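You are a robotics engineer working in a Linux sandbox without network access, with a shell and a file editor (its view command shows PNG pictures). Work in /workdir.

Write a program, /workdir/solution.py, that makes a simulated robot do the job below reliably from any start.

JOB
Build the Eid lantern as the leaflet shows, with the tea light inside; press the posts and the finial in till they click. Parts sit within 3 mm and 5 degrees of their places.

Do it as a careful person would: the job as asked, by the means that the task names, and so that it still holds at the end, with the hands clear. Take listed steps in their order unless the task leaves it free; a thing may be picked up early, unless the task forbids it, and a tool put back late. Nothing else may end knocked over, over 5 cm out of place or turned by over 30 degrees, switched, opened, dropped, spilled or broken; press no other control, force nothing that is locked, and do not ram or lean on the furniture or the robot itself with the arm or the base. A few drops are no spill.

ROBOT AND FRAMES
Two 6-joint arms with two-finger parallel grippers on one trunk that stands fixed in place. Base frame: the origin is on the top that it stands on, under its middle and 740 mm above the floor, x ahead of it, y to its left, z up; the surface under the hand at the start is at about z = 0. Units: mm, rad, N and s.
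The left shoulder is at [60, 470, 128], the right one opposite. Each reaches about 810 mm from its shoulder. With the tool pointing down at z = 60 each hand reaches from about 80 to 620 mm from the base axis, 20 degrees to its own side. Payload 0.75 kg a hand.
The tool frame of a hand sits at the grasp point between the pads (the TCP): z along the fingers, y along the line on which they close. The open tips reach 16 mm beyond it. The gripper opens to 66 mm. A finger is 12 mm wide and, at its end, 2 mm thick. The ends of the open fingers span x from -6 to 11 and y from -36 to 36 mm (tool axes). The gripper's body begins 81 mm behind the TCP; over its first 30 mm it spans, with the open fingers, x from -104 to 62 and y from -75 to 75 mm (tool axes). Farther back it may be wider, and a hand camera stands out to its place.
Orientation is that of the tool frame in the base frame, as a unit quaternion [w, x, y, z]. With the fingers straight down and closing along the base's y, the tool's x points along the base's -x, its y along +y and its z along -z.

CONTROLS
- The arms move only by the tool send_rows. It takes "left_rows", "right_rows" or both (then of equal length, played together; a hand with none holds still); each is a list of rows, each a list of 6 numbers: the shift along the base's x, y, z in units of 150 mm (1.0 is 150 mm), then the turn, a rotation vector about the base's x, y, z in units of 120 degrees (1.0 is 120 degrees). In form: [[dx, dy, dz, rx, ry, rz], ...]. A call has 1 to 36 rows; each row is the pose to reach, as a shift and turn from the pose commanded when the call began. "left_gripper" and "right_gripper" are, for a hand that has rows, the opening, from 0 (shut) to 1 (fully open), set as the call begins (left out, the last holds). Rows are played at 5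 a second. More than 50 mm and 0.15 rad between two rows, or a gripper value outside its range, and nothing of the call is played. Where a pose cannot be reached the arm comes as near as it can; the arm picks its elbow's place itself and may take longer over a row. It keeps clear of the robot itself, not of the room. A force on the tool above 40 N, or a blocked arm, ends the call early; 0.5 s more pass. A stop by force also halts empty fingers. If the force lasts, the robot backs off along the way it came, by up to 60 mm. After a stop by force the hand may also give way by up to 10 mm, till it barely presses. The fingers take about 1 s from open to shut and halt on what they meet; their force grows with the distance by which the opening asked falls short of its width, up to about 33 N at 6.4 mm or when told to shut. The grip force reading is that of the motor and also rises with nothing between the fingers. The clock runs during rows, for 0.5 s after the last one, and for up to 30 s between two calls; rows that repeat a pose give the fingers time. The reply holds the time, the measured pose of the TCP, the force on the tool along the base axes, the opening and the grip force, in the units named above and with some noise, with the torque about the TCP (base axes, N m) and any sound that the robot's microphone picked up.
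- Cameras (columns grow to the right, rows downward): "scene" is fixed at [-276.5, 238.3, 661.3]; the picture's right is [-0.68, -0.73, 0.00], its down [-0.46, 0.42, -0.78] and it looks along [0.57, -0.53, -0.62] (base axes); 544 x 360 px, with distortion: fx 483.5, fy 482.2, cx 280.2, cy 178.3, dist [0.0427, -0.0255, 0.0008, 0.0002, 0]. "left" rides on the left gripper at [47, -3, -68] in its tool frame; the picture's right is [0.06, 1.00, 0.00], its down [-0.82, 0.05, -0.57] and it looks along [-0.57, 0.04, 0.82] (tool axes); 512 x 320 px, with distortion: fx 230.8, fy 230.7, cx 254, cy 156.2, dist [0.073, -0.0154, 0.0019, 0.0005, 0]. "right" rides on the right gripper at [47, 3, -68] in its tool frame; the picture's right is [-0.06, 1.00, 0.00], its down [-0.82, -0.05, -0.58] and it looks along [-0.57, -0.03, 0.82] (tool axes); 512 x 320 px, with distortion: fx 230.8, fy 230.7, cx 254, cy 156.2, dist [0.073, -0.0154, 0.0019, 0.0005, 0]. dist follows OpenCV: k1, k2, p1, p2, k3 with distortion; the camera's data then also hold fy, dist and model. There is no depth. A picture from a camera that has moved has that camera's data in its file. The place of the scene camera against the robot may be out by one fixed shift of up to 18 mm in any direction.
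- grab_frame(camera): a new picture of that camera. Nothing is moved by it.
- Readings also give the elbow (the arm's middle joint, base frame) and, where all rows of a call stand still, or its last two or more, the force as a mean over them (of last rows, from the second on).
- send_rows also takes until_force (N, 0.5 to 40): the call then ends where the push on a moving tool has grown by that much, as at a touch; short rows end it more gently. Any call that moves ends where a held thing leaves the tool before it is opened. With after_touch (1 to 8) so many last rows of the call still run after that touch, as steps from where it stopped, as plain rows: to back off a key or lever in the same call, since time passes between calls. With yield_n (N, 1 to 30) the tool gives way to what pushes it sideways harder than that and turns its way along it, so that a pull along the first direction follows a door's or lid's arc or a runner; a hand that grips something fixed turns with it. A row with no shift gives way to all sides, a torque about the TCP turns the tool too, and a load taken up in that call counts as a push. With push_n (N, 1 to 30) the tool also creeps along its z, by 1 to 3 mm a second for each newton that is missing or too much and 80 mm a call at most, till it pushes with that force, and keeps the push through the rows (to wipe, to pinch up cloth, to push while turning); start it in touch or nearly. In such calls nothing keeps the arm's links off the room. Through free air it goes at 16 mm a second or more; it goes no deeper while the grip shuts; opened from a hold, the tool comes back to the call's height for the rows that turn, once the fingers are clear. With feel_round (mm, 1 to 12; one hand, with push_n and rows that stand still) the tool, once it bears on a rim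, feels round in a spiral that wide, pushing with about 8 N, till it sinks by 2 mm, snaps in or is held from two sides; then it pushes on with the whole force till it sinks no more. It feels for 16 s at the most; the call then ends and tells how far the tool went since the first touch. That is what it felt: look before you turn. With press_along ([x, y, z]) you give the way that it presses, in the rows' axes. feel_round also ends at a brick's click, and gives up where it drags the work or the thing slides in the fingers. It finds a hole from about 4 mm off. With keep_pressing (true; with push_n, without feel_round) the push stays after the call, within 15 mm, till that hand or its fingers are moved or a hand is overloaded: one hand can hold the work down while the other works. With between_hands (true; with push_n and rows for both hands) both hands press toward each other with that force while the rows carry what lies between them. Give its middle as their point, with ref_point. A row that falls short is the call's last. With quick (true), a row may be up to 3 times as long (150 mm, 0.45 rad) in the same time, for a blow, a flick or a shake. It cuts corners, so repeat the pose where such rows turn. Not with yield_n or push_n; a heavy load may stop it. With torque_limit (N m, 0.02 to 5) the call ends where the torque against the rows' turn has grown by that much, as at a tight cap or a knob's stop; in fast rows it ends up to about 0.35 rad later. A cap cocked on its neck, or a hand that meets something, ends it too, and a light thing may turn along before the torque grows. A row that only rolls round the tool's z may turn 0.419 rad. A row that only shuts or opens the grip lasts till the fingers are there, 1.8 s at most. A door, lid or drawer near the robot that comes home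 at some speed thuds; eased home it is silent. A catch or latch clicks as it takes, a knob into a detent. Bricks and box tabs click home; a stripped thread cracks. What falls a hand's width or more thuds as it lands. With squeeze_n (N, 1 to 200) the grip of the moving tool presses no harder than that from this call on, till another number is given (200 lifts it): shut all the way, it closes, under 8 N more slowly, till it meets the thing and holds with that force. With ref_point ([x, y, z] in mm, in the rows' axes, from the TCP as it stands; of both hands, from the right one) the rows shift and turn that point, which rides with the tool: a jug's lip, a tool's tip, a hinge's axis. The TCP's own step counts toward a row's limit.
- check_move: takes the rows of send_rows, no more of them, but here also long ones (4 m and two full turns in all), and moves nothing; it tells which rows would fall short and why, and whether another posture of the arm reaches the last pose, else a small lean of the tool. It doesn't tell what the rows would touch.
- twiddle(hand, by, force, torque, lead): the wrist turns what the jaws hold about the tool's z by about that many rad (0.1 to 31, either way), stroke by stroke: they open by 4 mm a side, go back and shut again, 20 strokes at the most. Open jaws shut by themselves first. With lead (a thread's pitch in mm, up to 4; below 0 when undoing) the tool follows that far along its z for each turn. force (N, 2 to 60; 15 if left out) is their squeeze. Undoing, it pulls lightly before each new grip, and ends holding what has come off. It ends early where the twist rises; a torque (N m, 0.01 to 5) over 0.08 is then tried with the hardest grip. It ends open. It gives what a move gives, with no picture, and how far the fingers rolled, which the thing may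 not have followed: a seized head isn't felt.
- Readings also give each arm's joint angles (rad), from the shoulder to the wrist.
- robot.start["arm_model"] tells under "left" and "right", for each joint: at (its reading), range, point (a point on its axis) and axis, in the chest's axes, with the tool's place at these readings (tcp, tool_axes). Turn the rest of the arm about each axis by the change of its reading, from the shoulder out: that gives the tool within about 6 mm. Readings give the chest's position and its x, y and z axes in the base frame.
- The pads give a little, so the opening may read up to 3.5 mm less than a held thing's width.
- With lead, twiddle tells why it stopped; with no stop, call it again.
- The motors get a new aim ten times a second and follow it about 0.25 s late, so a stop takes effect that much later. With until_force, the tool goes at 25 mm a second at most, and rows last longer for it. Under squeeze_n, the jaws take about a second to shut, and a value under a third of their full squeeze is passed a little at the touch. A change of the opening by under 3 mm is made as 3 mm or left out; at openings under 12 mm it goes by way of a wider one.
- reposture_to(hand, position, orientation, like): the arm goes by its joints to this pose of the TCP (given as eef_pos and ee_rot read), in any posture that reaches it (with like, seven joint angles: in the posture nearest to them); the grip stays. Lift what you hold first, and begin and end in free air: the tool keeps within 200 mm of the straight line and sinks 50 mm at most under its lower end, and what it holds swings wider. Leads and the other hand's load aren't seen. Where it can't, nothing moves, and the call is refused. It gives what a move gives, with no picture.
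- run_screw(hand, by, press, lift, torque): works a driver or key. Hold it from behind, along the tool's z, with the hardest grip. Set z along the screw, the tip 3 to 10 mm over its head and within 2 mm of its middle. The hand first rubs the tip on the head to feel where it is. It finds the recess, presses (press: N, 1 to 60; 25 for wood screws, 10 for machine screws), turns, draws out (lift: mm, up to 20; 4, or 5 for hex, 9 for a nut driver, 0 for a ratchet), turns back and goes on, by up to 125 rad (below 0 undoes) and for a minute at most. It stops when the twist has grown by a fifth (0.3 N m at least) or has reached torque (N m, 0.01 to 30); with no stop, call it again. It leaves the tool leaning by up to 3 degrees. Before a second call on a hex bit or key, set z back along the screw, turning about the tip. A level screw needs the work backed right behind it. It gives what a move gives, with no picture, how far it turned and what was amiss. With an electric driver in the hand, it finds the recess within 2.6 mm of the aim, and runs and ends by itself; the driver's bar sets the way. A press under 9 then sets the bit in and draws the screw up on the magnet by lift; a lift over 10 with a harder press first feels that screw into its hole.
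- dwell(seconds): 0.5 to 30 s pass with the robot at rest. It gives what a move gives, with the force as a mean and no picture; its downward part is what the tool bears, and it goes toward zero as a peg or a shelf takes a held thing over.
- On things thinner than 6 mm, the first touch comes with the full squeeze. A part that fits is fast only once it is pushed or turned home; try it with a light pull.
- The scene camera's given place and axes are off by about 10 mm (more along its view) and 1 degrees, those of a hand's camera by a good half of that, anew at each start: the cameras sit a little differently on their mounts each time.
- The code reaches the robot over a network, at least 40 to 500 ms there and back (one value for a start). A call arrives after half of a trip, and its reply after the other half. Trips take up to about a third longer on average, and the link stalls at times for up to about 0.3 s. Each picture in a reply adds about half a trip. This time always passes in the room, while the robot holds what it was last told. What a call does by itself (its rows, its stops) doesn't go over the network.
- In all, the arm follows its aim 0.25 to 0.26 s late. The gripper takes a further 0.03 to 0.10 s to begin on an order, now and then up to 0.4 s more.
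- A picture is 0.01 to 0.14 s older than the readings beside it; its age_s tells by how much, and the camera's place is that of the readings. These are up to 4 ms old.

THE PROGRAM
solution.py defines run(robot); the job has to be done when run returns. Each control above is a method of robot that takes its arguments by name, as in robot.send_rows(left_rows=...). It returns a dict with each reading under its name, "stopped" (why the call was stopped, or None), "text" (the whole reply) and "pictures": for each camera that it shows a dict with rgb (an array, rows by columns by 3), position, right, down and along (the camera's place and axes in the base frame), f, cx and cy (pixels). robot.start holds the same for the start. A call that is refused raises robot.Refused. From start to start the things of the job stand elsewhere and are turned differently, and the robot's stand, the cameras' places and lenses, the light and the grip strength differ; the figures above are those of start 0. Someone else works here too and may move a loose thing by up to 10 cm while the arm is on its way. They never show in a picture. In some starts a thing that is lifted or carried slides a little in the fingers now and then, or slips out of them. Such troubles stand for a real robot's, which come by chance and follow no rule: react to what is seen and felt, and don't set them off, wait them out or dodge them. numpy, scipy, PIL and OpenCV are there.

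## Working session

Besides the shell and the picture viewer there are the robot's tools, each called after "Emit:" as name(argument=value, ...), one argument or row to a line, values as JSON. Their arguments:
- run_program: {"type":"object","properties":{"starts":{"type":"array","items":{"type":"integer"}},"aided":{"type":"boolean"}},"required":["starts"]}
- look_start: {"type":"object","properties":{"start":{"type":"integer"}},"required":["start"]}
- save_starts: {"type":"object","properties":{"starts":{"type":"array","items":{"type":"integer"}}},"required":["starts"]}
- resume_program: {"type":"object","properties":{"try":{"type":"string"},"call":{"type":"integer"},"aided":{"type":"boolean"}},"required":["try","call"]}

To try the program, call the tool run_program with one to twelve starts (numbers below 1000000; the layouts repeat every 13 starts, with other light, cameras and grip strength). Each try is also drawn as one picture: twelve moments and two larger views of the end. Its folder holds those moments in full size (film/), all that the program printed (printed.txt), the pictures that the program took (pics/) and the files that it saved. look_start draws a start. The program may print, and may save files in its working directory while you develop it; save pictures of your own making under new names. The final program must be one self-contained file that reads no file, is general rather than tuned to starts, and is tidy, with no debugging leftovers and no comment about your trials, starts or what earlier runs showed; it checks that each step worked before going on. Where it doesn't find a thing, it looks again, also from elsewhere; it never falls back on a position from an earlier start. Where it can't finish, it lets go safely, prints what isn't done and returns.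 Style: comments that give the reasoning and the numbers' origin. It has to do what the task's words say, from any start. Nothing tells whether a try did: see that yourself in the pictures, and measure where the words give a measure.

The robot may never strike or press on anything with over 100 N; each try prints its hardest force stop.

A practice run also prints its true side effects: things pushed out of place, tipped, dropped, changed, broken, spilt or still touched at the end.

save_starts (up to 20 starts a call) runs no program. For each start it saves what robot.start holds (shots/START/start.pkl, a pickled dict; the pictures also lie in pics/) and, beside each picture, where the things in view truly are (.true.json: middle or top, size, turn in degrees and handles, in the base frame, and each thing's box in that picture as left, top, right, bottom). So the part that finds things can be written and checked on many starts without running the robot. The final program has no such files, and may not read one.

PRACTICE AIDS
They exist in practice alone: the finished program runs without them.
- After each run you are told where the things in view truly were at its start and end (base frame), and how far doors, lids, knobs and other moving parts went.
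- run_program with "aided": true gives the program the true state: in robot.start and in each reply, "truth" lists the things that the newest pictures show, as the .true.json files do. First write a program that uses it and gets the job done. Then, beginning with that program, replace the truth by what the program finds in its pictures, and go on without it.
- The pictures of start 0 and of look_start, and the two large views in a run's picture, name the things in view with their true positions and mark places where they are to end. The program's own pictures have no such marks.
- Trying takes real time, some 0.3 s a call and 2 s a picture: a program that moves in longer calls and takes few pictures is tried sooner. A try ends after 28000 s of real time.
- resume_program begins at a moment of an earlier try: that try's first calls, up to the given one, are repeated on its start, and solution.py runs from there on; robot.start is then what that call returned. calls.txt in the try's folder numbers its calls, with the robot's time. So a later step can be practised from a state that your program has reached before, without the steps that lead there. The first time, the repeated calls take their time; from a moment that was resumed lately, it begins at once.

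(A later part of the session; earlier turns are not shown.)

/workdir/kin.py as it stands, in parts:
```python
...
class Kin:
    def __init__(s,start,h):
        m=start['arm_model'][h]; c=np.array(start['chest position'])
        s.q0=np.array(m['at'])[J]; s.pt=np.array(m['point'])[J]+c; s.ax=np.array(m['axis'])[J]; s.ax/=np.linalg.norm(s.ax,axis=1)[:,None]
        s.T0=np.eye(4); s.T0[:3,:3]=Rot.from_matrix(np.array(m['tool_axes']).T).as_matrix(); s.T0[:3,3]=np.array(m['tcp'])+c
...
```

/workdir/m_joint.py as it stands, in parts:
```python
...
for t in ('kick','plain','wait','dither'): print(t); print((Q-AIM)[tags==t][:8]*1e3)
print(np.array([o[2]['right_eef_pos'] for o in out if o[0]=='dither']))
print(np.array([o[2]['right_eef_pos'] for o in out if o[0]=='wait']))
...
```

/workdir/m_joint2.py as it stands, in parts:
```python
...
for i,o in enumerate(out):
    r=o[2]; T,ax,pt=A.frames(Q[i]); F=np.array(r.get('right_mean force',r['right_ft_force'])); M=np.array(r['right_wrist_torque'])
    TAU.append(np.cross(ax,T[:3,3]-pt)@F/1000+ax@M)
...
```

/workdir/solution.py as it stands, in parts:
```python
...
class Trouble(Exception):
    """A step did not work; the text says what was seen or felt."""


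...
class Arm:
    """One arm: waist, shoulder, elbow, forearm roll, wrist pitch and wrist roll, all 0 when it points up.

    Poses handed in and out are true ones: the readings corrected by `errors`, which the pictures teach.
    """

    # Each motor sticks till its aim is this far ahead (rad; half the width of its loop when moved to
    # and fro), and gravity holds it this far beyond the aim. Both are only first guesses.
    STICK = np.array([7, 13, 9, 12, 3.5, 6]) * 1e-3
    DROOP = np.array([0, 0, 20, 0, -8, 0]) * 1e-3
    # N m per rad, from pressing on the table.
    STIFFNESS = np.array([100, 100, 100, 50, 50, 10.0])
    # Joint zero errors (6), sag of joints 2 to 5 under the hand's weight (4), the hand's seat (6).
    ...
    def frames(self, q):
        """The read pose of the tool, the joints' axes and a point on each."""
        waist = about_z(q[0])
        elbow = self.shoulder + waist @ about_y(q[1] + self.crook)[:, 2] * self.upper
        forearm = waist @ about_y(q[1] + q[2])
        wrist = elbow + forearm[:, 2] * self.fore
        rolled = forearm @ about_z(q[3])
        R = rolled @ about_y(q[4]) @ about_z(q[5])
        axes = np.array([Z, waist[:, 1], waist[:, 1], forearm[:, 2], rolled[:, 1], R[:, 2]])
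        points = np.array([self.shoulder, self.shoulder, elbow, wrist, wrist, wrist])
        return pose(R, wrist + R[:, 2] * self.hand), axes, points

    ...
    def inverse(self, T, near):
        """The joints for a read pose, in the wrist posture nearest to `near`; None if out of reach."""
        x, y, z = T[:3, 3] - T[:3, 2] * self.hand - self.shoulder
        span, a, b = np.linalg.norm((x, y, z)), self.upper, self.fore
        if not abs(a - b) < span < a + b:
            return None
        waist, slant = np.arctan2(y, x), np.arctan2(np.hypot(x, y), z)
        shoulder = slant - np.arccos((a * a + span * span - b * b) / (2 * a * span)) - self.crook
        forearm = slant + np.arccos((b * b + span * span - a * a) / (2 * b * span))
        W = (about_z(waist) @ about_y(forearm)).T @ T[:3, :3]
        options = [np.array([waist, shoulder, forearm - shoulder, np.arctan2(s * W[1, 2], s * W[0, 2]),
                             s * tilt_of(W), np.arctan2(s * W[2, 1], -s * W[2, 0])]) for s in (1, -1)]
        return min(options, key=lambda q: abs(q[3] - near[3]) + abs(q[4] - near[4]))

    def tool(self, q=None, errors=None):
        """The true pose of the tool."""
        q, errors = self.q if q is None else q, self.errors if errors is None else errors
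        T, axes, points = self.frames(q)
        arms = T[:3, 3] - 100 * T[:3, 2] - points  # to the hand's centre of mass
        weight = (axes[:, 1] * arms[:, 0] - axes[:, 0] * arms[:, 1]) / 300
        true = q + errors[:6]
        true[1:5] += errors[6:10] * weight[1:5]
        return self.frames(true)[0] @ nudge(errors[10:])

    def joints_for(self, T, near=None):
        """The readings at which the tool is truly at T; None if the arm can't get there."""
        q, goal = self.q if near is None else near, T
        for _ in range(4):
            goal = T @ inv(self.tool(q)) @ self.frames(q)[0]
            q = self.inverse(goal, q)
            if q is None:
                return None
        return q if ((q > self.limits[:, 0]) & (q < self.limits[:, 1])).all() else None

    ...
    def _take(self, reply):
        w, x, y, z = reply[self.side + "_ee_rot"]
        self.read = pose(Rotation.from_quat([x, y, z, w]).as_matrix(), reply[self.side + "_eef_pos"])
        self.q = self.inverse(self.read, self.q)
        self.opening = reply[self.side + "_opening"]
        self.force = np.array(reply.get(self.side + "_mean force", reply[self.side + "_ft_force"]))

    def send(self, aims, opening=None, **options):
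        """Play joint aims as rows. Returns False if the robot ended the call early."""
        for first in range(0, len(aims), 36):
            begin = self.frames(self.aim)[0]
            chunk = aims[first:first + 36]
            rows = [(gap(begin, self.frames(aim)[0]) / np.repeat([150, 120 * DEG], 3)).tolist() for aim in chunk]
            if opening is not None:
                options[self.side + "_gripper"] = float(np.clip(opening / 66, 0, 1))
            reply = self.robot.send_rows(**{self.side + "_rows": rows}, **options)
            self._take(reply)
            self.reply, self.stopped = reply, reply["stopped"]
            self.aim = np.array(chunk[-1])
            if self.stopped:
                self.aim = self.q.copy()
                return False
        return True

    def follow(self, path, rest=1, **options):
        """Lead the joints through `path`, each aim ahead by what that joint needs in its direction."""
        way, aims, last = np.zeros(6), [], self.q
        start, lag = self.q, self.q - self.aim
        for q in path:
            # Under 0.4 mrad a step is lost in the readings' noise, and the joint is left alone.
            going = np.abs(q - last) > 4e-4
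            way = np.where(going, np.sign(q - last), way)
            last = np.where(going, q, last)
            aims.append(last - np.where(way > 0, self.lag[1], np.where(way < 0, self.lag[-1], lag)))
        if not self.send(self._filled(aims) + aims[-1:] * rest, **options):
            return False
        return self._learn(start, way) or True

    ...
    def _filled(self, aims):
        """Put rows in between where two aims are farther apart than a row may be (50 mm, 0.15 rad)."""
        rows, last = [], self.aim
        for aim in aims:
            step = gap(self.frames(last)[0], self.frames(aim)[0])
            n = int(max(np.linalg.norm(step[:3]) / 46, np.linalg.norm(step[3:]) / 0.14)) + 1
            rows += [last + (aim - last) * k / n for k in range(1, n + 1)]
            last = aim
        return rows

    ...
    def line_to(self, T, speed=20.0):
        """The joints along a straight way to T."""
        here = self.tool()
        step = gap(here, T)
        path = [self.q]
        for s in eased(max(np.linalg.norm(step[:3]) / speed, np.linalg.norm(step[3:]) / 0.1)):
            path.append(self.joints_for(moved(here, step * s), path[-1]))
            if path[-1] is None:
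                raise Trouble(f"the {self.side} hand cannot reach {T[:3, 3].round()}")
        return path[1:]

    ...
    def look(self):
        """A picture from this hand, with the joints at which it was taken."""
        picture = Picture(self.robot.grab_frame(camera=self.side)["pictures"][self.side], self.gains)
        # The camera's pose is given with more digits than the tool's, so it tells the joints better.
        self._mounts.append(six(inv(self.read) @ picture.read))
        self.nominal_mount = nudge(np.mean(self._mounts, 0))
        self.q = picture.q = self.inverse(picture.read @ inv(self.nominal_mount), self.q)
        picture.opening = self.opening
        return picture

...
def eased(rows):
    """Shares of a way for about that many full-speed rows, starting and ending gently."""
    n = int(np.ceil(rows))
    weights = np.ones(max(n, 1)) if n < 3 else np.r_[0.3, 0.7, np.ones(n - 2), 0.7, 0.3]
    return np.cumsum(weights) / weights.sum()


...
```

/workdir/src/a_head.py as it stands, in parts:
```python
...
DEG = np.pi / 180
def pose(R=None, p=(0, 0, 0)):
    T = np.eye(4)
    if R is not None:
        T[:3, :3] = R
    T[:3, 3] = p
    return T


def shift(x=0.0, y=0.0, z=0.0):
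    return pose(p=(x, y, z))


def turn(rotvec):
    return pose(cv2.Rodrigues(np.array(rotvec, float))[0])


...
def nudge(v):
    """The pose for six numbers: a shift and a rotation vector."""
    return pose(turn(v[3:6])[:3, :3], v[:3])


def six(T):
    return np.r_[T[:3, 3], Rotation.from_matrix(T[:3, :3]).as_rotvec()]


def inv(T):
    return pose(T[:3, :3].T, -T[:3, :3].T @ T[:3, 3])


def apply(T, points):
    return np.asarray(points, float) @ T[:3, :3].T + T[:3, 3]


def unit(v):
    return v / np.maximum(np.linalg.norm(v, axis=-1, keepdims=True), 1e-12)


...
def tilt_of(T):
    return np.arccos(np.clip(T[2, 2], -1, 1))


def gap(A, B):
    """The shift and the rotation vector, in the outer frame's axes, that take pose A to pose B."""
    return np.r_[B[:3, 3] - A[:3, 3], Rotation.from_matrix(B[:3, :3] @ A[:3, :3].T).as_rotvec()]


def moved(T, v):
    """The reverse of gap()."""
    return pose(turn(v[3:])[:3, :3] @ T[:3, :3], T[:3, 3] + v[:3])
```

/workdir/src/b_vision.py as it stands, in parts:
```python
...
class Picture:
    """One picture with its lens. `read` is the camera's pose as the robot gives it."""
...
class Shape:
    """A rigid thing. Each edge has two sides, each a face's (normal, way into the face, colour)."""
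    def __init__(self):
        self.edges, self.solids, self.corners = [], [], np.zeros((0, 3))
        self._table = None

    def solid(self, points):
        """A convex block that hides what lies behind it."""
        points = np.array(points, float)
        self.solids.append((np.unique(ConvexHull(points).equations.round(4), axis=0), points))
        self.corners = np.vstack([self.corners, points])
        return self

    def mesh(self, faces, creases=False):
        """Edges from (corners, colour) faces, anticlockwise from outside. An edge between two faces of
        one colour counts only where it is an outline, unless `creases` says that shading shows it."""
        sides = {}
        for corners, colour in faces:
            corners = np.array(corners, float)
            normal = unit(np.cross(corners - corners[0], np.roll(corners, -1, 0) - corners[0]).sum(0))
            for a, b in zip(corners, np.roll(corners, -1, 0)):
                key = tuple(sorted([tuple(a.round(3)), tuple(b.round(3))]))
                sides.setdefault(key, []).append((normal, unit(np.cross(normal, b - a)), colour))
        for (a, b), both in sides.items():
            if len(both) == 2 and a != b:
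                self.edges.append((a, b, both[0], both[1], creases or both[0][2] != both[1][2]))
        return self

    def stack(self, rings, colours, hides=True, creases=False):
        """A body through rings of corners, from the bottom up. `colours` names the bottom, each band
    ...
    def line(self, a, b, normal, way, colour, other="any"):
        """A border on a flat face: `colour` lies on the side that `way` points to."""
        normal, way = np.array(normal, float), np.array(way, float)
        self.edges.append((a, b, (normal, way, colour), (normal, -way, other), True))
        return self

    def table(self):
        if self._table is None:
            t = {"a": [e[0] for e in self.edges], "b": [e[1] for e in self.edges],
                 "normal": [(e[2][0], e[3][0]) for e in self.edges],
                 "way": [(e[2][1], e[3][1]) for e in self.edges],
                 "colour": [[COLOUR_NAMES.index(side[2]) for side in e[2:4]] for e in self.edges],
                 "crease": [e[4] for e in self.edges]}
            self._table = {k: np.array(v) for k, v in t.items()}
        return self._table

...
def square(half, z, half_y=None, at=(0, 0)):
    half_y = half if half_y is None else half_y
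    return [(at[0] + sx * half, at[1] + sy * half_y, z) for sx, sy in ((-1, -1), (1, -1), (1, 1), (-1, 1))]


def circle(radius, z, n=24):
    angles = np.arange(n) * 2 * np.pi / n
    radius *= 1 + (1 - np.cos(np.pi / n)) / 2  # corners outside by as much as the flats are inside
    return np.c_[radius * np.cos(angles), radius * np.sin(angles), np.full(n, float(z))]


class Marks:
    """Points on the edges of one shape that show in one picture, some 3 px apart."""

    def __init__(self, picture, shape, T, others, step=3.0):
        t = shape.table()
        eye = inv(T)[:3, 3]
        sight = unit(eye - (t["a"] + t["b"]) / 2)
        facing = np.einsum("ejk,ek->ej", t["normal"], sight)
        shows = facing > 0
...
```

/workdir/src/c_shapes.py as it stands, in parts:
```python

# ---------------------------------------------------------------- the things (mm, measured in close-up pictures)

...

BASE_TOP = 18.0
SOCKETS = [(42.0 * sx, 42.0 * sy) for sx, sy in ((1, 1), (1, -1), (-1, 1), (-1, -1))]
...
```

View /workdir/tmp/a.png

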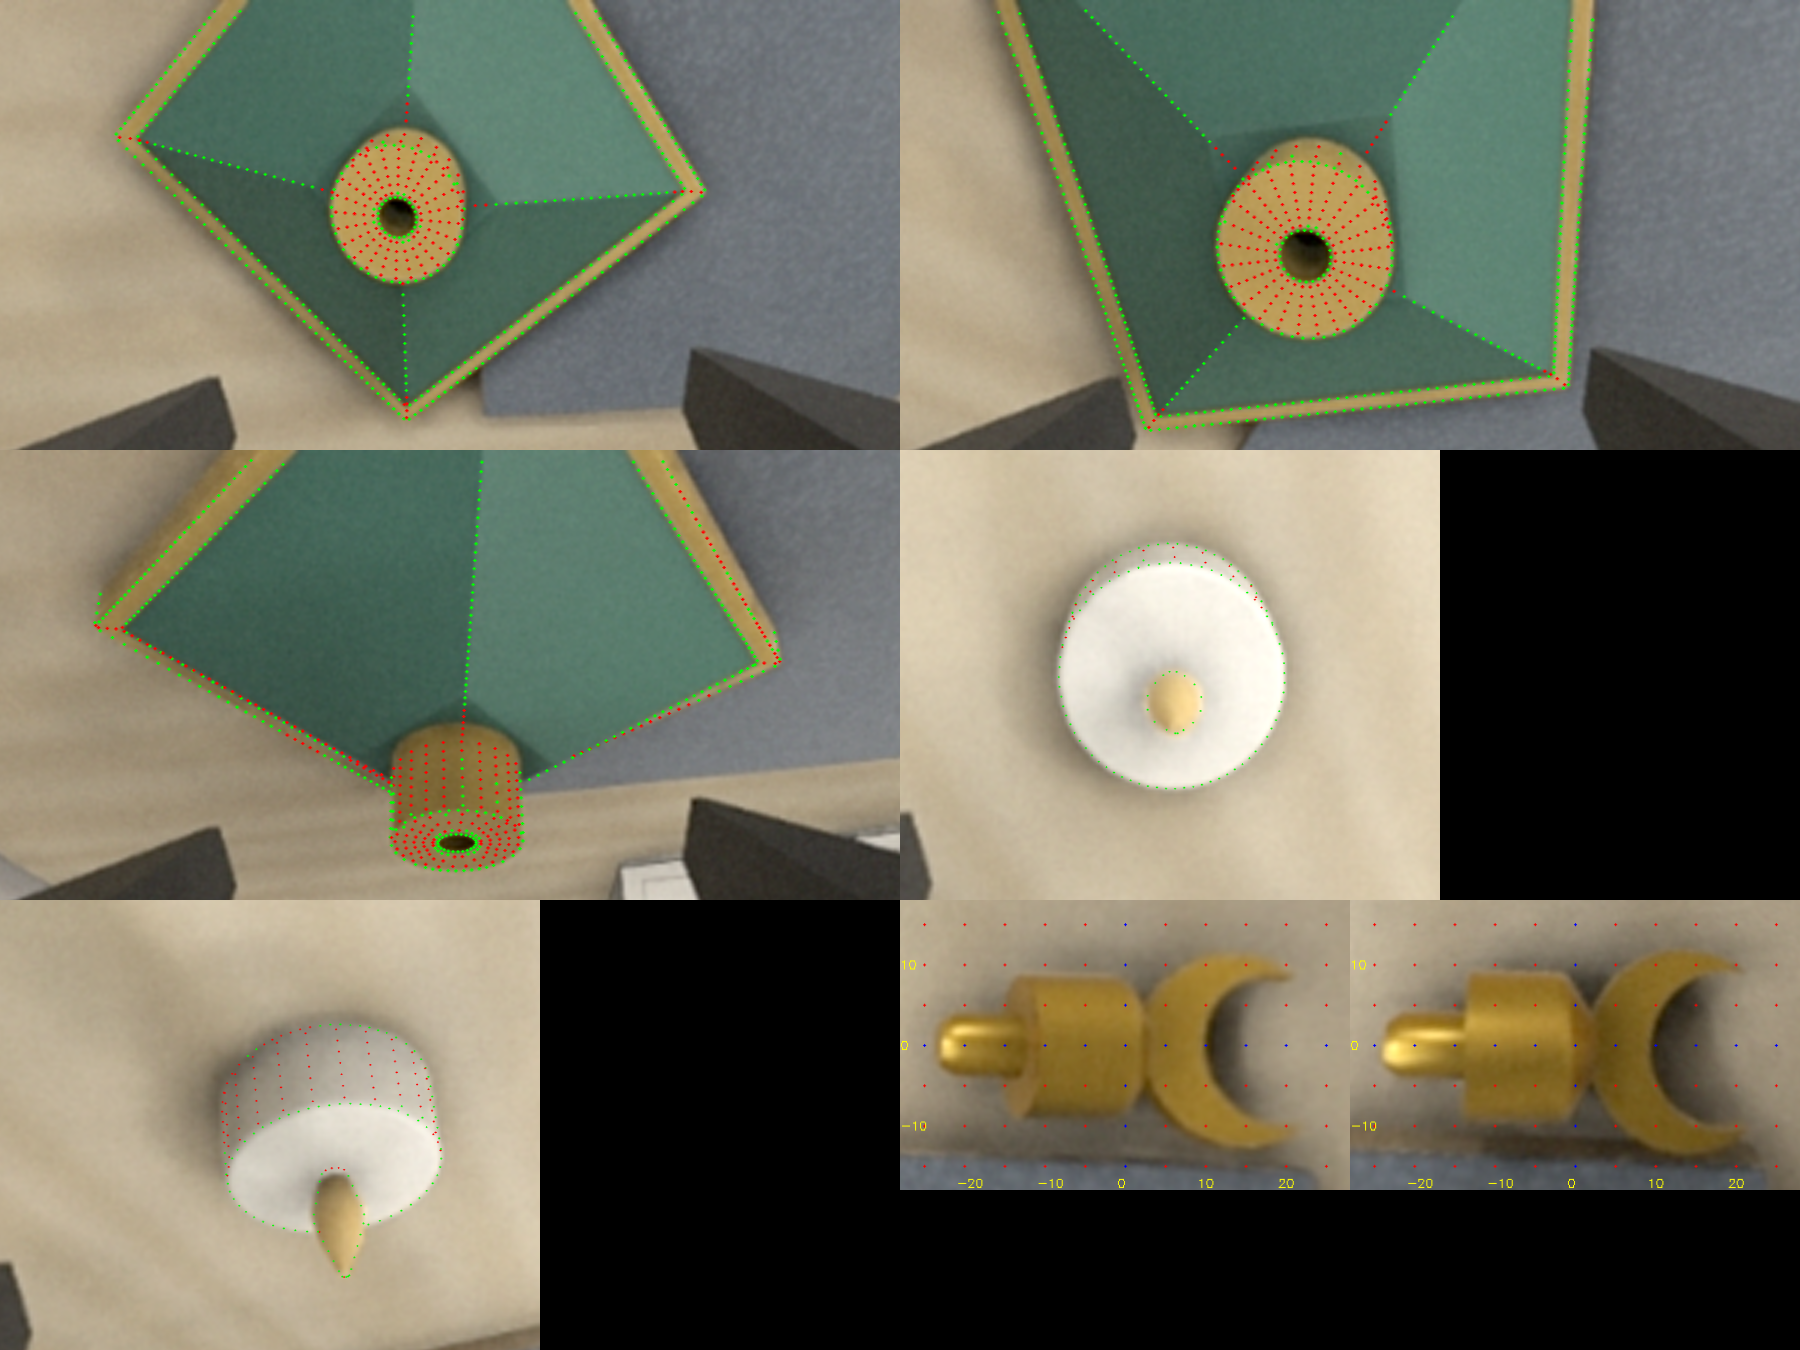

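```bash
cd /workdir && python3 - <<'E'
import re
s=open('src/b_vision.py').read()
s=s.replace('''        """Edges from (corners, colour) faces, anticlockwise from outside. An edge between two faces of
        one colour counts only where it is an outline, unless `creases` says that shading shows it."""''','''        """Edges from (corners, colour) faces, anticlockwise from outside. An edge between two faces of one
        colour counts only as an outline, unless it is sharp and `creases` says that shading shows it."""''')
s=s.replace('''                self.edges.append((a, b, both[0], both[1], creases or both[0][2] != both[1][2]))''','''                shaded = creases and both[0][0] @ both[1][0] < 0.85
                self.edges.append((a, b, both[0], both[1], shaded or both[0][2] != both[1][2]))''')
s=s.replace('''        self.edges, self.solids, self.corners = [], [], np.zeros((0, 3))
''','''        self.edges, self.solids, self.corners, self.patches = [], [], np.zeros((0, 3)), []
''')
s=s.replace('''    def table(self):
''','''    def patch(self, colour, points, weight=1.0):
        """Level points that show this colour from above, or with a weight below 0 do not show it."""
        self.patches.append((colour, np.array(points, float), weight))
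        return self

    def table(self):
''')
s=s.replace('''class Marks:''','''def border(corners, step=9.0):
    """Points along the sides of a polygon."""
    corners = np.array(corners, float)
    return np.vstack([np.linspace(a, b, int(np.linalg.norm(b - a) / step) + 1, endpoint=False)
                      for a, b in zip(corners, np.roll(corners, -1, 0))])


class Marks:''')
open('src/b_vision.py','w').write(s)

s=open('src/c_shapes.py').read()
s=s[:s.index('BASE_TOP = 18.0')]+'''BASE_TOP, BOARD_TOP = 18.0, 8.0
SOCKETS = [shift(42 * sx, 42 * sy, BASE_TOP) for sx, sy in ((1, 1), (1, -1), (-1, 1), (-1, -1))]
POST_LENGTH, PEG_LENGTH = 100.0, 12.0
POST_TOP = BASE_TOP + POST_LENGTH
PANEL_WIDTH, PANEL_HEIGHT, PANEL_THICKNESS = 75.0, 97.0, 2.0
TEA_LIGHT_HEIGHT, RING_HEIGHT = 16.0, 4.0
COLLAR_TOP = 62.0
RACK_POSTS = [shift(x, y, 21) for y in (-40, -95) for x in (28, -28)]
RACK_PANELS = [shift(0, y, 8) for y in (12, 46, 80, 114)]


def base_shape():
    shape = Shape().stack([square(57, 0), square(57, BASE_TOP)], [None, "green", "green"])
    for socket in SOCKETS:
        mouth = apply(socket, square(7.1, 0))
        for a, b in zip(mouth, np.roll(mouth, -1, 0)):
            shape.line(a, b, Z, np.cross(unit(b - a), Z), "green")
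    top = BASE_TOP + RING_HEIGHT
    ring = [circle(23.1, BASE_TOP), circle(23.1, top), circle(19.8, top), circle(19.8, BASE_TOP)]
    shape.stack(ring, [None, "gold", "gold", "gold", None], hides=False)
    shape.patch("green", np.vstack([border(square(52, BASE_TOP)), circle(31, BASE_TOP)]))
    shape.patch("green", border(square(66, BASE_TOP / 2)), -1)
    return shape.patch("gold", circle(21.5, top), 0.7).patch("gold", circle(8, top), -0.5)


def post_shape():
    """16 mm square with a groove 3 wide and 4 deep in each face; the origin is at its shoulder."""
    face = np.array([(7.9, -7.9, 0), (7.9, -1.5, 0), (4, -1.5, 0), (4, 1.5, 0), (7.9, 1.5, 0)])
    outline = np.vstack([apply(turn(Z * k * np.pi / 2), face) for k in range(4)])
    shape = Shape().stack([outline, outline + POST_LENGTH * Z], ["gold"] * 3, hides=False)
    for half, at in [(4, (0, 0))] + [(3.2, (4.7 * sx, 4.7 * sy)) for sx in (1, -1) for sy in (1, -1)]:
        shape.solid(square(half, 0, at=at) + square(half, POST_LENGTH, at=at))
    return shape


def rack_shape():
    """A felt board with two wooden blocks, one for the posts and one for the panels."""
    shape = Shape().stack([square(62.5, z, 135) for z in (0, 7.7)], [None, "wood", "felt"])
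    blocks = [(44.8, (0, -67.5)), (63.9, (0, 63))]
    for half, at in blocks:
        shape.stack([square(45.9, z, half, at) for z in (7.7, 21)], ["wood"] * 3)
    shape.patch("felt", np.vstack([border(square(55, 7.7, 129)), border(square(40, 7.7, 8, (0, -122)))]))
    shape.patch("felt", border(square(71, 4, 143)), -1)
    shape.patch("felt", np.vstack([border(square(36, 21, half - 9, at)) for half, at in blocks]), -1)
    return shape.patch("gold", np.vstack([apply(at, square(4, 50)) for at in RACK_POSTS]), 0.3)


def panel_shape(colour):
    """Printed on both faces (x across, z up from its foot), with white cut edges."""
    low, high = (square(PANEL_WIDTH / 2, z, PANEL_THICKNESS / 2) for z in (0, PANEL_HEIGHT))
    walls = [([low[i], low[(i + 1) % 4], high[(i + 1) % 4], high[i]], ("white" if i % 2 else colour))
             for i in range(4)]
    return Shape().mesh(walls + [(low[::-1], "white"), (high, "white")]).solid(low + high)


def tea_light_shape():
    top = TEA_LIGHT_HEIGHT
    shape = Shape().stack([circle(19, 0), circle(19, top)], ["white"] * 3, creases=True)
    flame = [circle(r, z, 12) for r, z in ((2.5, top), (4.4, 22), (4.2, 27), (0.7, 35.7))]
    shape.stack(flame, [None, "gold", "gold", "gold", None])
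    shape.patch("white", np.vstack([circle(11, top), circle(15, top)])).patch("white", circle(29, top / 2), -1)
    return shape.patch("gold", circle(1.5, 25, 4), 0.3)


def roof_shape():
    """A green pyramid on a gold eave, with a gold collar round the finial's hole."""
    shape = Shape().stack([square(57, 5), square(57, 11), square(53.1, 11), square(15.5, 42.5)],
                          [None, "gold", "gold", "green", None], creases=True)
    collar = [circle(14.1, 42.5), circle(14.1, COLLAR_TOP), circle(4.2, COLLAR_TOP), circle(4.2, 52)]
    shape.stack(collar, ["green", "gold", "gold", "any", None], hides=False, creases=True)
    shape.solid(np.vstack(collar[:2]))
    shape.patch("gold", circle(9, COLLAR_TOP)).patch("gold", border(square(55, 11)), 0.5)
    return shape.patch("green", border(square(46, 17))).patch("green", border(square(64, 11)), -1)


def finial_shape():
    """A round-tipped peg under a barrel, and on it a crescent in the x-z plane; the origin is at its shoulder."""
    profile = ((1.5, -9.8), (3.2, -8.4), (4, -6), (4, 0), (9, 0), (9, 13.5), (3, 16.5))
    shape = Shape().stack([circle(r, z, 20) for r, z in profile], ["gold"] * 7 + [None])
    outer = [(11.7 * np.sin(a), 28 - 11.7 * np.cos(a)) for a in np.linspace(-126, 126, 17) * DEG]
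    inner = [(9 * np.sin(a), 32.8 - 9 * np.cos(a)) for a in np.linspace(-103, 103, 17) * DEG]
    # Each ring is one cut across the crescent, from horn to horn.
    cuts = [[(xo, -1.5, zo), (xo, 1.5, zo), (xi, 1.5, zi), (xi, -1.5, zi)] for (xo, zo), (xi, zi) in zip(outer, inner)]
    return shape.stack(cuts, ["gold"] * 18)


BASE, POST, RACK, TEA_LIGHT = base_shape(), post_shape(), rack_shape(), tea_light_shape()
ROOF, FINIAL = roof_shape(), finial_shape()
PANELS = {colour: panel_shape(colour) for colour in ("purple", "green")}
'''
open('src/c_shapes.py','w').write(s)
E
cat > src/d_arm.py <<'E'


# ---------------------------------------------------------------- the arm

class Trouble(Exception):
    """A step did not work; the text says what was seen or felt."""


def about_z(angle):
    c, s = np.cos(angle), np.sin(angle)
    return np.array([[c, -s, 0], [s, c, 0], [0, 0, 1]])


def about_y(angle):
    c, s = np.cos(angle), np.sin(angle)
    return np.array([[c, 0, s], [0, 1, 0], [-s, 0, c]])


def aimed(heading, lean=0.0, roll=0.0):
    """Fingers down, the camera looking toward `heading`; `lean` swings the tips that way, `roll` sideways."""
    return pose(about_z(heading)) @ turn(X * roll) @ pose(about_y(np.pi - lean))


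def eased(rows):
    """Shares of a way for about that many full-speed rows, starting and ending gently."""
    n = int(np.ceil(rows))
    weights = np.ones(max(n, 1)) if n < 3 else np.r_[0.3, 0.7, np.ones(n - 2), 0.7, 0.3]
    return np.cumsum(weights) / weights.sum()


class Arm:
    """One arm: waist, shoulder, elbow, forearm roll, wrist pitch and wrist roll, all 0 when it points up.

    Poses handed in and out are true ones: the readings corrected by `errors`, which the pictures teach.
    """

    # A joint comes to rest off its aim by droop and by friction against the way it came, each with a
    # part that grows with the joint's load. These are first guesses (rad); every free move refines them.
    LAG = np.array([[0, -6, 0, 0], [3, 3, 13, -13], [0, 0, 9, -7], [-1, -2, 0, 0], [2, -3, 0, 0], [0, -4, 0, 0]]) * 1e-3
    LAG_SPREAD = np.array([3, 3, 5, 4]) * 1e-3
    LAG_SCATTER = 2.5e-3
    # N m per rad, from pressing on the table.
    STIFFNESS = np.array([43, 265, 227, 78, 37, 10.4])
    # Joint zero errors (6), sag of joints 2 to 5 under their load (4), the hand's seat (6).
    ERROR_SPREAD = np.r_[0.2 * DEG, [1.5 * DEG] * 2, [3 * DEG] * 3, [0.6 * DEG] * 4, [1.5] * 3, [0.3 * DEG] * 3]

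    def __init__(self, robot, side):
        self.robot, self.side = robot, side
        model = robot.start["arm_model"][side]
        _, shoulder, _, elbow, _, wrist, _ = np.array(model["point"])
        self.shoulder = shoulder + robot.start["chest position"]
        self.upper, self.fore = np.linalg.norm(elbow - shoulder), np.linalg.norm(wrist - elbow)
        self.hand = np.linalg.norm(model["tcp"] - wrist)
        outward = unit((wrist - shoulder) * (1, 1, 0))
        self.crook = np.arctan2((elbow - shoulder) @ outward, (elbow - shoulder)[2]) - model["at"][1]
        # Kept 0.08 rad off the stops, and off the straight elbow, where the arm loses its way out.
        self.limits = np.delete(model["range"], 2, 0) + (0.08, -0.08)
        self.limits[2, 0] = 0.55
        self.errors = np.zeros(len(self.ERROR_SPREAD))
        self.lag, self.lag_cov = self.LAG.copy(), np.tile(np.diag(self.LAG_SPREAD ** 2), (6, 1, 1))
        self.q, self.way = np.array([0, 0, 0, 0, 1.0, 0]), np.zeros(6)
        self._take(robot.start)
        self.aim = self.q.copy()
        self.gains, self.mount, self._mounts = 1.0, None, []
        self.clicks, self.stopped = 0, None

    # ---- kinematics

    def frames(self, q):
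        """The read pose of the tool, the joints' axes and a point on each."""
        waist = about_z(q[0])
        elbow = self.shoulder + waist @ about_y(q[1] + self.crook)[:, 2] * self.upper
        forearm = waist @ about_y(q[1] + q[2])
        wrist = elbow + forearm[:, 2] * self.fore
        rolled = forearm @ about_z(q[3])
        R = rolled @ about_y(q[4]) @ about_z(q[5])
        axes = np.array([Z, waist[:, 1], waist[:, 1], forearm[:, 2], rolled[:, 1], R[:, 2]])
        points = np.array([self.shoulder, self.shoulder, elbow, wrist, wrist, wrist])
        return pose(R, wrist + R[:, 2] * self.hand), axes, points

    def load(self, q):
        """The weight's torque on each joint, as the lever of the hand's middle over 300 mm."""
        T, axes, points = self.frames(q)
        arms = T[:3, 3] - 100 * T[:3, 2] - points
        return (axes[:, 1] * arms[:, 0] - axes[:, 0] * arms[:, 1]) / 300 * (0, 1, 1, 1, 1, 0)

    def inverse(self, T, near):
        """The joints for a read pose, in the wrist posture nearest to `near`; None if out of reach."""
        x, y, z = T[:3, 3] - T[:3, 2] * self.hand - self.shoulder
        span, a, b = np.linalg.norm((x, y, z)), self.upper, self.fore
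        if not abs(a - b) < span < a + b:
            return None
        waist, slant = np.arctan2(y, x), np.arctan2(np.hypot(x, y), z)
        shoulder = slant - np.arccos((a * a + span * span - b * b) / (2 * a * span)) - self.crook
        forearm = slant + np.arccos((b * b + span * span - a * a) / (2 * b * span))
        W = (about_z(waist) @ about_y(forearm)).T @ T[:3, :3]
        options = [np.array([waist, shoulder, forearm - shoulder, np.arctan2(s * W[1, 2], s * W[0, 2]),
                             s * tilt_of(W), np.arctan2(s * W[2, 1], -s * W[2, 0])]) for s in (1, -1)]
        return min(options, key=lambda q: abs(q[3] - near[3]) + abs(q[4] - near[4]))

    def tool(self, q=None, errors=None):
        """The true pose of the tool."""
        q, errors = self.q if q is None else q, self.errors if errors is None else errors
        return self.frames(q + errors[:6] + np.r_[0, errors[6:10], 0] * self.load(q))[0] @ nudge(errors[10:])

    def joints_for(self, T, near=None):
        """The readings at which the tool is truly at T; None if the arm can't get there."""
        q = self.q if near is None else near
        for _ in range(4):
            q = self.inverse(T @ inv(self.tool(q)) @ self.frames(q)[0], q)
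            if q is None:
                return None
        return q if ((q > self.limits[:, 0]) & (q < self.limits[:, 1])).all() else None

    # ---- moving

    def _take(self, reply):
        w, x, y, z = reply[self.side + "_ee_rot"]
        self.read = pose(Rotation.from_quat([x, y, z, w]).as_matrix(), reply[self.side + "_eef_pos"])
        self.q = self.inverse(self.read, self.q)
        self.opening = reply[self.side + "_opening"]
        self.force = np.array(reply.get(self.side + "_mean force", reply[self.side + "_ft_force"]))

    def wake(self):
        """Rows count from the commanded pose, which no reading tells; one absolute move makes it known."""
        T = shift(z=20) @ self.read
        x, y, z, w = Rotation.from_matrix(T[:3, :3]).as_quat()
        self._take(self.robot.reposture_to(hand=self.side, position=T[:3, 3].tolist(), orientation=[w, x, y, z]))
        self.aim = self.inverse(T, self.q)

    def send(self, aims, opening=None, **options):
        """Play joint aims as rows. Returns False if the robot ended the call early."""
        if opening is not None:
            options[self.side + "_gripper"] = float(np.clip(opening / 66, 0, 1))
        aims = self._filled(aims)
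        for first in range(0, len(aims), 36):
            begin, chunk = self.frames(self.aim)[0], aims[first:first + 36]
            rows = [(gap(begin, self.frames(aim)[0]) / np.repeat([150, 120 * DEG], 3)).tolist() for aim in chunk]
            reply = self.robot.send_rows(**{self.side + "_rows": rows}, **options)
            self._take(reply)
            self.clicks += "click" in reply["text"]
            self.stopped, self.aim = reply["stopped"], np.array(chunk[-1])
            if self.stopped:
                self.aim, self.way = self.q.copy(), np.zeros(6)
                return False
        return True

    def _filled(self, aims):
        """Put rows in between where two aims are farther apart than a row may be (50 mm, 0.15 rad)."""
        rows, last = [], self.aim
        for aim in aims:
            step = gap(self.frames(last)[0], self.frames(aim)[0])
            n = int(max(np.linalg.norm(step[:3]) / 46, np.linalg.norm(step[3:]) / 0.14)) + 1
            rows += [last + (aim - last) * k / n for k in range(1, n + 1)]
            last = aim
        return rows

    def _terms(self, q, way):
        load = self.load(q)
        return np.c_[np.ones(6), way, load, way * abs(load)]

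    def lag_at(self, q, way):
        return (self.lag * self._terms(q, way)).sum(1)

    def follow(self, path, free=True, **options):
        """Lead the joints through `path`, each aim ahead by what that joint needs in its direction."""
        aims, last, way, run = [], self.q, self.way.copy(), np.zeros(6)
        for q in path:
            # A joint is turned round only for 1.5 mrad or more; less is lost in the scatter.
            going = (np.abs(q - last) > 1.5e-3) | ((q - last) * way > 0)
            now = np.where(going, np.sign(q - last), way)
            run = np.where(now == way, run, 0) + going * np.abs(q - last)
            way, last = now, np.where(going, q, last)
            aims.append(last - self.lag_at(last, way))
        self.way = way
        if not self.send(aims + aims[-1:], **options):
            return False
        terms = self._terms(self.q, way)
        surprise = self.q - self.aim - self.lag_at(self.q, way)
        for j in np.flatnonzero((run > 0.015) & (np.abs(surprise) < 0.02) & free):
            gain = self.lag_cov[j] @ terms[j] / (terms[j] @ self.lag_cov[j] @ terms[j] + self.LAG_SCATTER ** 2)
            self.lag[j] += gain * surprise[j]
            self.lag_cov[j] += 0.002 * np.diag(self.LAG_SPREAD ** 2) - np.outer(gain, terms[j] @ self.lag_cov[j])
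        return True

    def arc_to(self, goal, speed=40.0):
        """The joints along a way to the joints `goal`, all turning at once, at up to `speed` mm a row."""
        probe = [self.frames(self.q + (goal - self.q) * s)[0] for s in np.linspace(0, 1, 9)]
        steps = np.array([gap(a, b) for a, b in zip(probe, probe[1:])])
        rows = max(np.linalg.norm(steps[:, :3], axis=1).max() / speed, np.linalg.norm(steps[:, 3:], axis=1).max() / 0.13)
        return [self.q + (goal - self.q) * s for s in eased(8 * rows)]

    def line_to(self, T, speed=20.0):
        """The joints along a straight way to T."""
        here = self.tool()
        step = gap(here, T)
        path = [self.q]
        for s in eased(max(np.linalg.norm(step[:3]) / speed, np.linalg.norm(step[3:]) / 0.1)):
            path.append(self.joints_for(moved(here, step * s), path[-1]))
            if path[-1] is None:
                raise Trouble(f"the {self.side} hand cannot reach {T[:3, 3].round()}")
        return path[1:]

    def straight(self, T, speed=20.0, **options):
        return self.follow(self.line_to(T, speed), **options)

    def inch(self, down, aside=(0, 0), rows=1):
        """A small step down, and as far aside as shoulder and elbow can go without turning round.

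        Turns of the commanded pose arrive in lumps of about 10 mrad and a joint that turns round is
        uncertain by a millimetre, while a plain shift with loaded joints is followed to 0.4 mm."""
        command = self.frames(self.aim)[0]
        outward = about_z(self.q[0])[:, 0]
        across = np.cross(Z, outward)
        aside = np.r_[aside, 0]

        def change(step):
            return self.inverse(shift(*step) @ command, self.aim) - self.aim
        sinking, reaching = change(-Z * down)[1:3], change(outward * (aside @ outward))[1:3]
        share = min([1.0] + [-0.9 * s / r for s, r in zip(sinking, reaching) if s * r < 0])
        step = -Z * down + outward * (aside @ outward) * share
        sideways = aside @ across
        if abs(sideways) > 0.25:
            way = self.way.copy()
            way[0] = np.sign(sideways)
            slack = abs(self.q - self.aim - self.lag_at(self.q, way))[0] if way[0] != self.way[0] else 0
            radius = (command[:3, 3] - self.shoulder) @ outward
            step, self.way = step + across * (sideways + 0.8 * way[0] * slack * radius), way
        return self.send([self.aim + change(step * k / rows) for k in range(1, rows + 1)] + [self.aim + change(step)])

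    def funnel(self, point, goal, step=3.0):
        """Sink till `point` (tool frame) is at `goal`, steering on the way. Returns what is still missing."""
        for _ in range(int((apply(self.tool(), point)[2] - goal[2]) / step) + 3):
            missing = goal - apply(self.tool(), point)
            if missing[2] > -0.6 or not self.inch(min(step, -missing[2]), 0.9 * missing[:2]):
                break
        return goal - apply(self.tool(), point)

    def push(self, point, newtons):
        """Press straight down through `point` (tool frame). A shift of the command would also push
        sideways, so each joint is aimed past its reading by just the torque that the force needs."""
        _, axes, points = self.frames(self.q)
        torque = np.cross(axes, apply(self.read, point) - points) @ (-Z * newtons) / 1000
        self.way = np.where(np.abs(torque) > 0.05 * newtons, np.sign(torque), 0)
        aim = self.q - self.lag_at(self.q, self.way) + torque / self.STIFFNESS
        return self.send([(self.aim + aim) / 2, aim, aim, aim])

    def relax(self):
        """Take the force off without moving: each aim goes to the middle of its joint's slack."""
        self.way = np.zeros(6)
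        aim = self.q - self.lag_at(self.q, self.way)
        return self.send([(self.aim + aim) / 2, aim, aim])

    def grip(self, opening, **options):
        """The fingers take a second from open to shut, and may begin half a second late."""
        travel = abs(opening - self.opening) / 66
        return self.send([self.aim] * (3 + int(5 * travel)), opening, **options)

    # ---- seeing

    def look(self):
        """A picture from this hand, with the joints at which it was taken."""
        picture = Picture(self.robot.grab_frame(camera=self.side)["pictures"][self.side], self.gains)
        # The camera's pose is given with more digits than the tool's, so it tells the joints better.
        self._mounts.append(six(inv(self.read) @ picture.read))
        self.nominal_mount = nudge(np.mean(self._mounts, 0))
        self.q = picture.q = self.inverse(picture.read @ inv(self.nominal_mount), self.q)
        picture.opening = self.opening
        return picture

    def camera(self, picture, errors=None):
        return self.tool(picture.q, errors) @ self.mount
E
python3 - <<'E'
import pickle,numpy as np
np.set_printoptions(precision=2,suppress=True,linewidth=200)
for s in range(20):
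    st=pickle.load(open(f'/workdir/shots/{s}/start.pkl','rb'))
    print(s,st['left_eef_pos'],st['right_eef_pos'],st['right_joint angles'][0],np.array(st['arm_model']['right']['point'][1])+st['chest position'])
print(np.array(st['arm_model']['right']['range']).T)
p=st['pictures']['right']; print({k:v for k,v in p.items() if k!='rgb'})
E
```

```text
0 [287.4, 2.9, 210.5] [296.6, -296.4, 332.0] 0.634 [  60.  -469.9  128.1]
1 [350.7, 34.4, 210.0] [343.7, -362.5, 253.9] 0.363 [  59.8 -470.1  128. ]
2 [394.9, 469.0, 202.2] [282.9, -309.1, 323.7] 0.625 [  59.9 -470.   127.9]
3 [394.9, 470.2, 202.4] [303.0, -288.9, 327.1] 0.641 [  60.1 -470.2  128. ]
4 [287.4, -8.7, 210.3] [332.2, -399.6, 321.7] 0.253 [  60.  -470.1  127.8]
5 [287.3, -8.7, 210.4] [303.7, -392.8, 299.6] 0.307 [  60.  -470.1  127.8]
6 [287.3, -11.0, 209.7] [302.3, -385.8, 302.3] 0.335 [  60.  -469.9  128.1]
7 [287.3, -0.6, 210.1] [365.6, -459.9, 250.4] 0.033 [  59.9 -469.9  127.9]
8 [287.6, -5.3, 209.5] [307.3, -327.3, 327.8] 0.524 [  60.  -470.   128.1]
9 [394.3, 468.8, 201.9] [330.2, -429.9, 333.6] 0.148 [  60.  -470.1  127.9]
10 [351.1, 26.5, 210.2] [371.3, -399.8, 283.6] 0.222 [  59.8 -469.8  128. ]
11 [395.7, 470.4, 249.9] [362.4, -365.1, 257.9] 0.335 [  60. -470.  128.]
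12 [394.1, 471.7, 201.6] [343.0, -382.5, 322.1] 0.298 [  59.9 -470.1  128.1]
13 [395.2, 471.6, 243.8] [278.9, -378.1, 250.0] 0.398 [  59.9 -469.9  127.9]
14 [287.8, -1.4, 210.2] [389.2, -380.6, 267.4] 0.267 [  59.9 -469.8  127.9]
15 [396.2, 469.0, 279.6] [292.6, -383.3, 286.7] 0.358 [  59.9 -470.   128. ]
16 [394.6, 470.5, 202.3] [306.6, -321.0, 315.7] 0.545 [  59.9 -470.   128.1]
17 [395.4, 468.7, 246.3] [295.2, -401.3, 254.8] 0.283 [  59.9 -469.9  128.1]
18 [396.2, 468.7, 284.3] [289.6, -403.9, 290.0] 0.281 [  59.9 -470.   127.9]
19 [395.3, 468.9, 242.9] [359.0, -389.4, 250.0] 0.264 [  60.  -470.1  127.9]
[[-3.05 -1.82  0.    0.03 -3.05 -1.83 -3.05]
 [ 3.05  1.22  0.    3.11  3.05  2.2   3.05]]
{'position': array([ 313.6, -386.1,  319.4]), 'right': array([ 0.06,  1.  , -0.01]), 'down': array([ 0.83, -0.05,  0.56]), 'along': array([ 0.56, -0.04, -0.83]), 'f': 230.8, 'cx': 254.0, 'cy': 156.2, 'fy': 230.7, 'dist': array([ 0.07, -0.02,  0.  ,  0.  ,  0.  ]), 'model': 'radial', 'age_s': 0.113}
```

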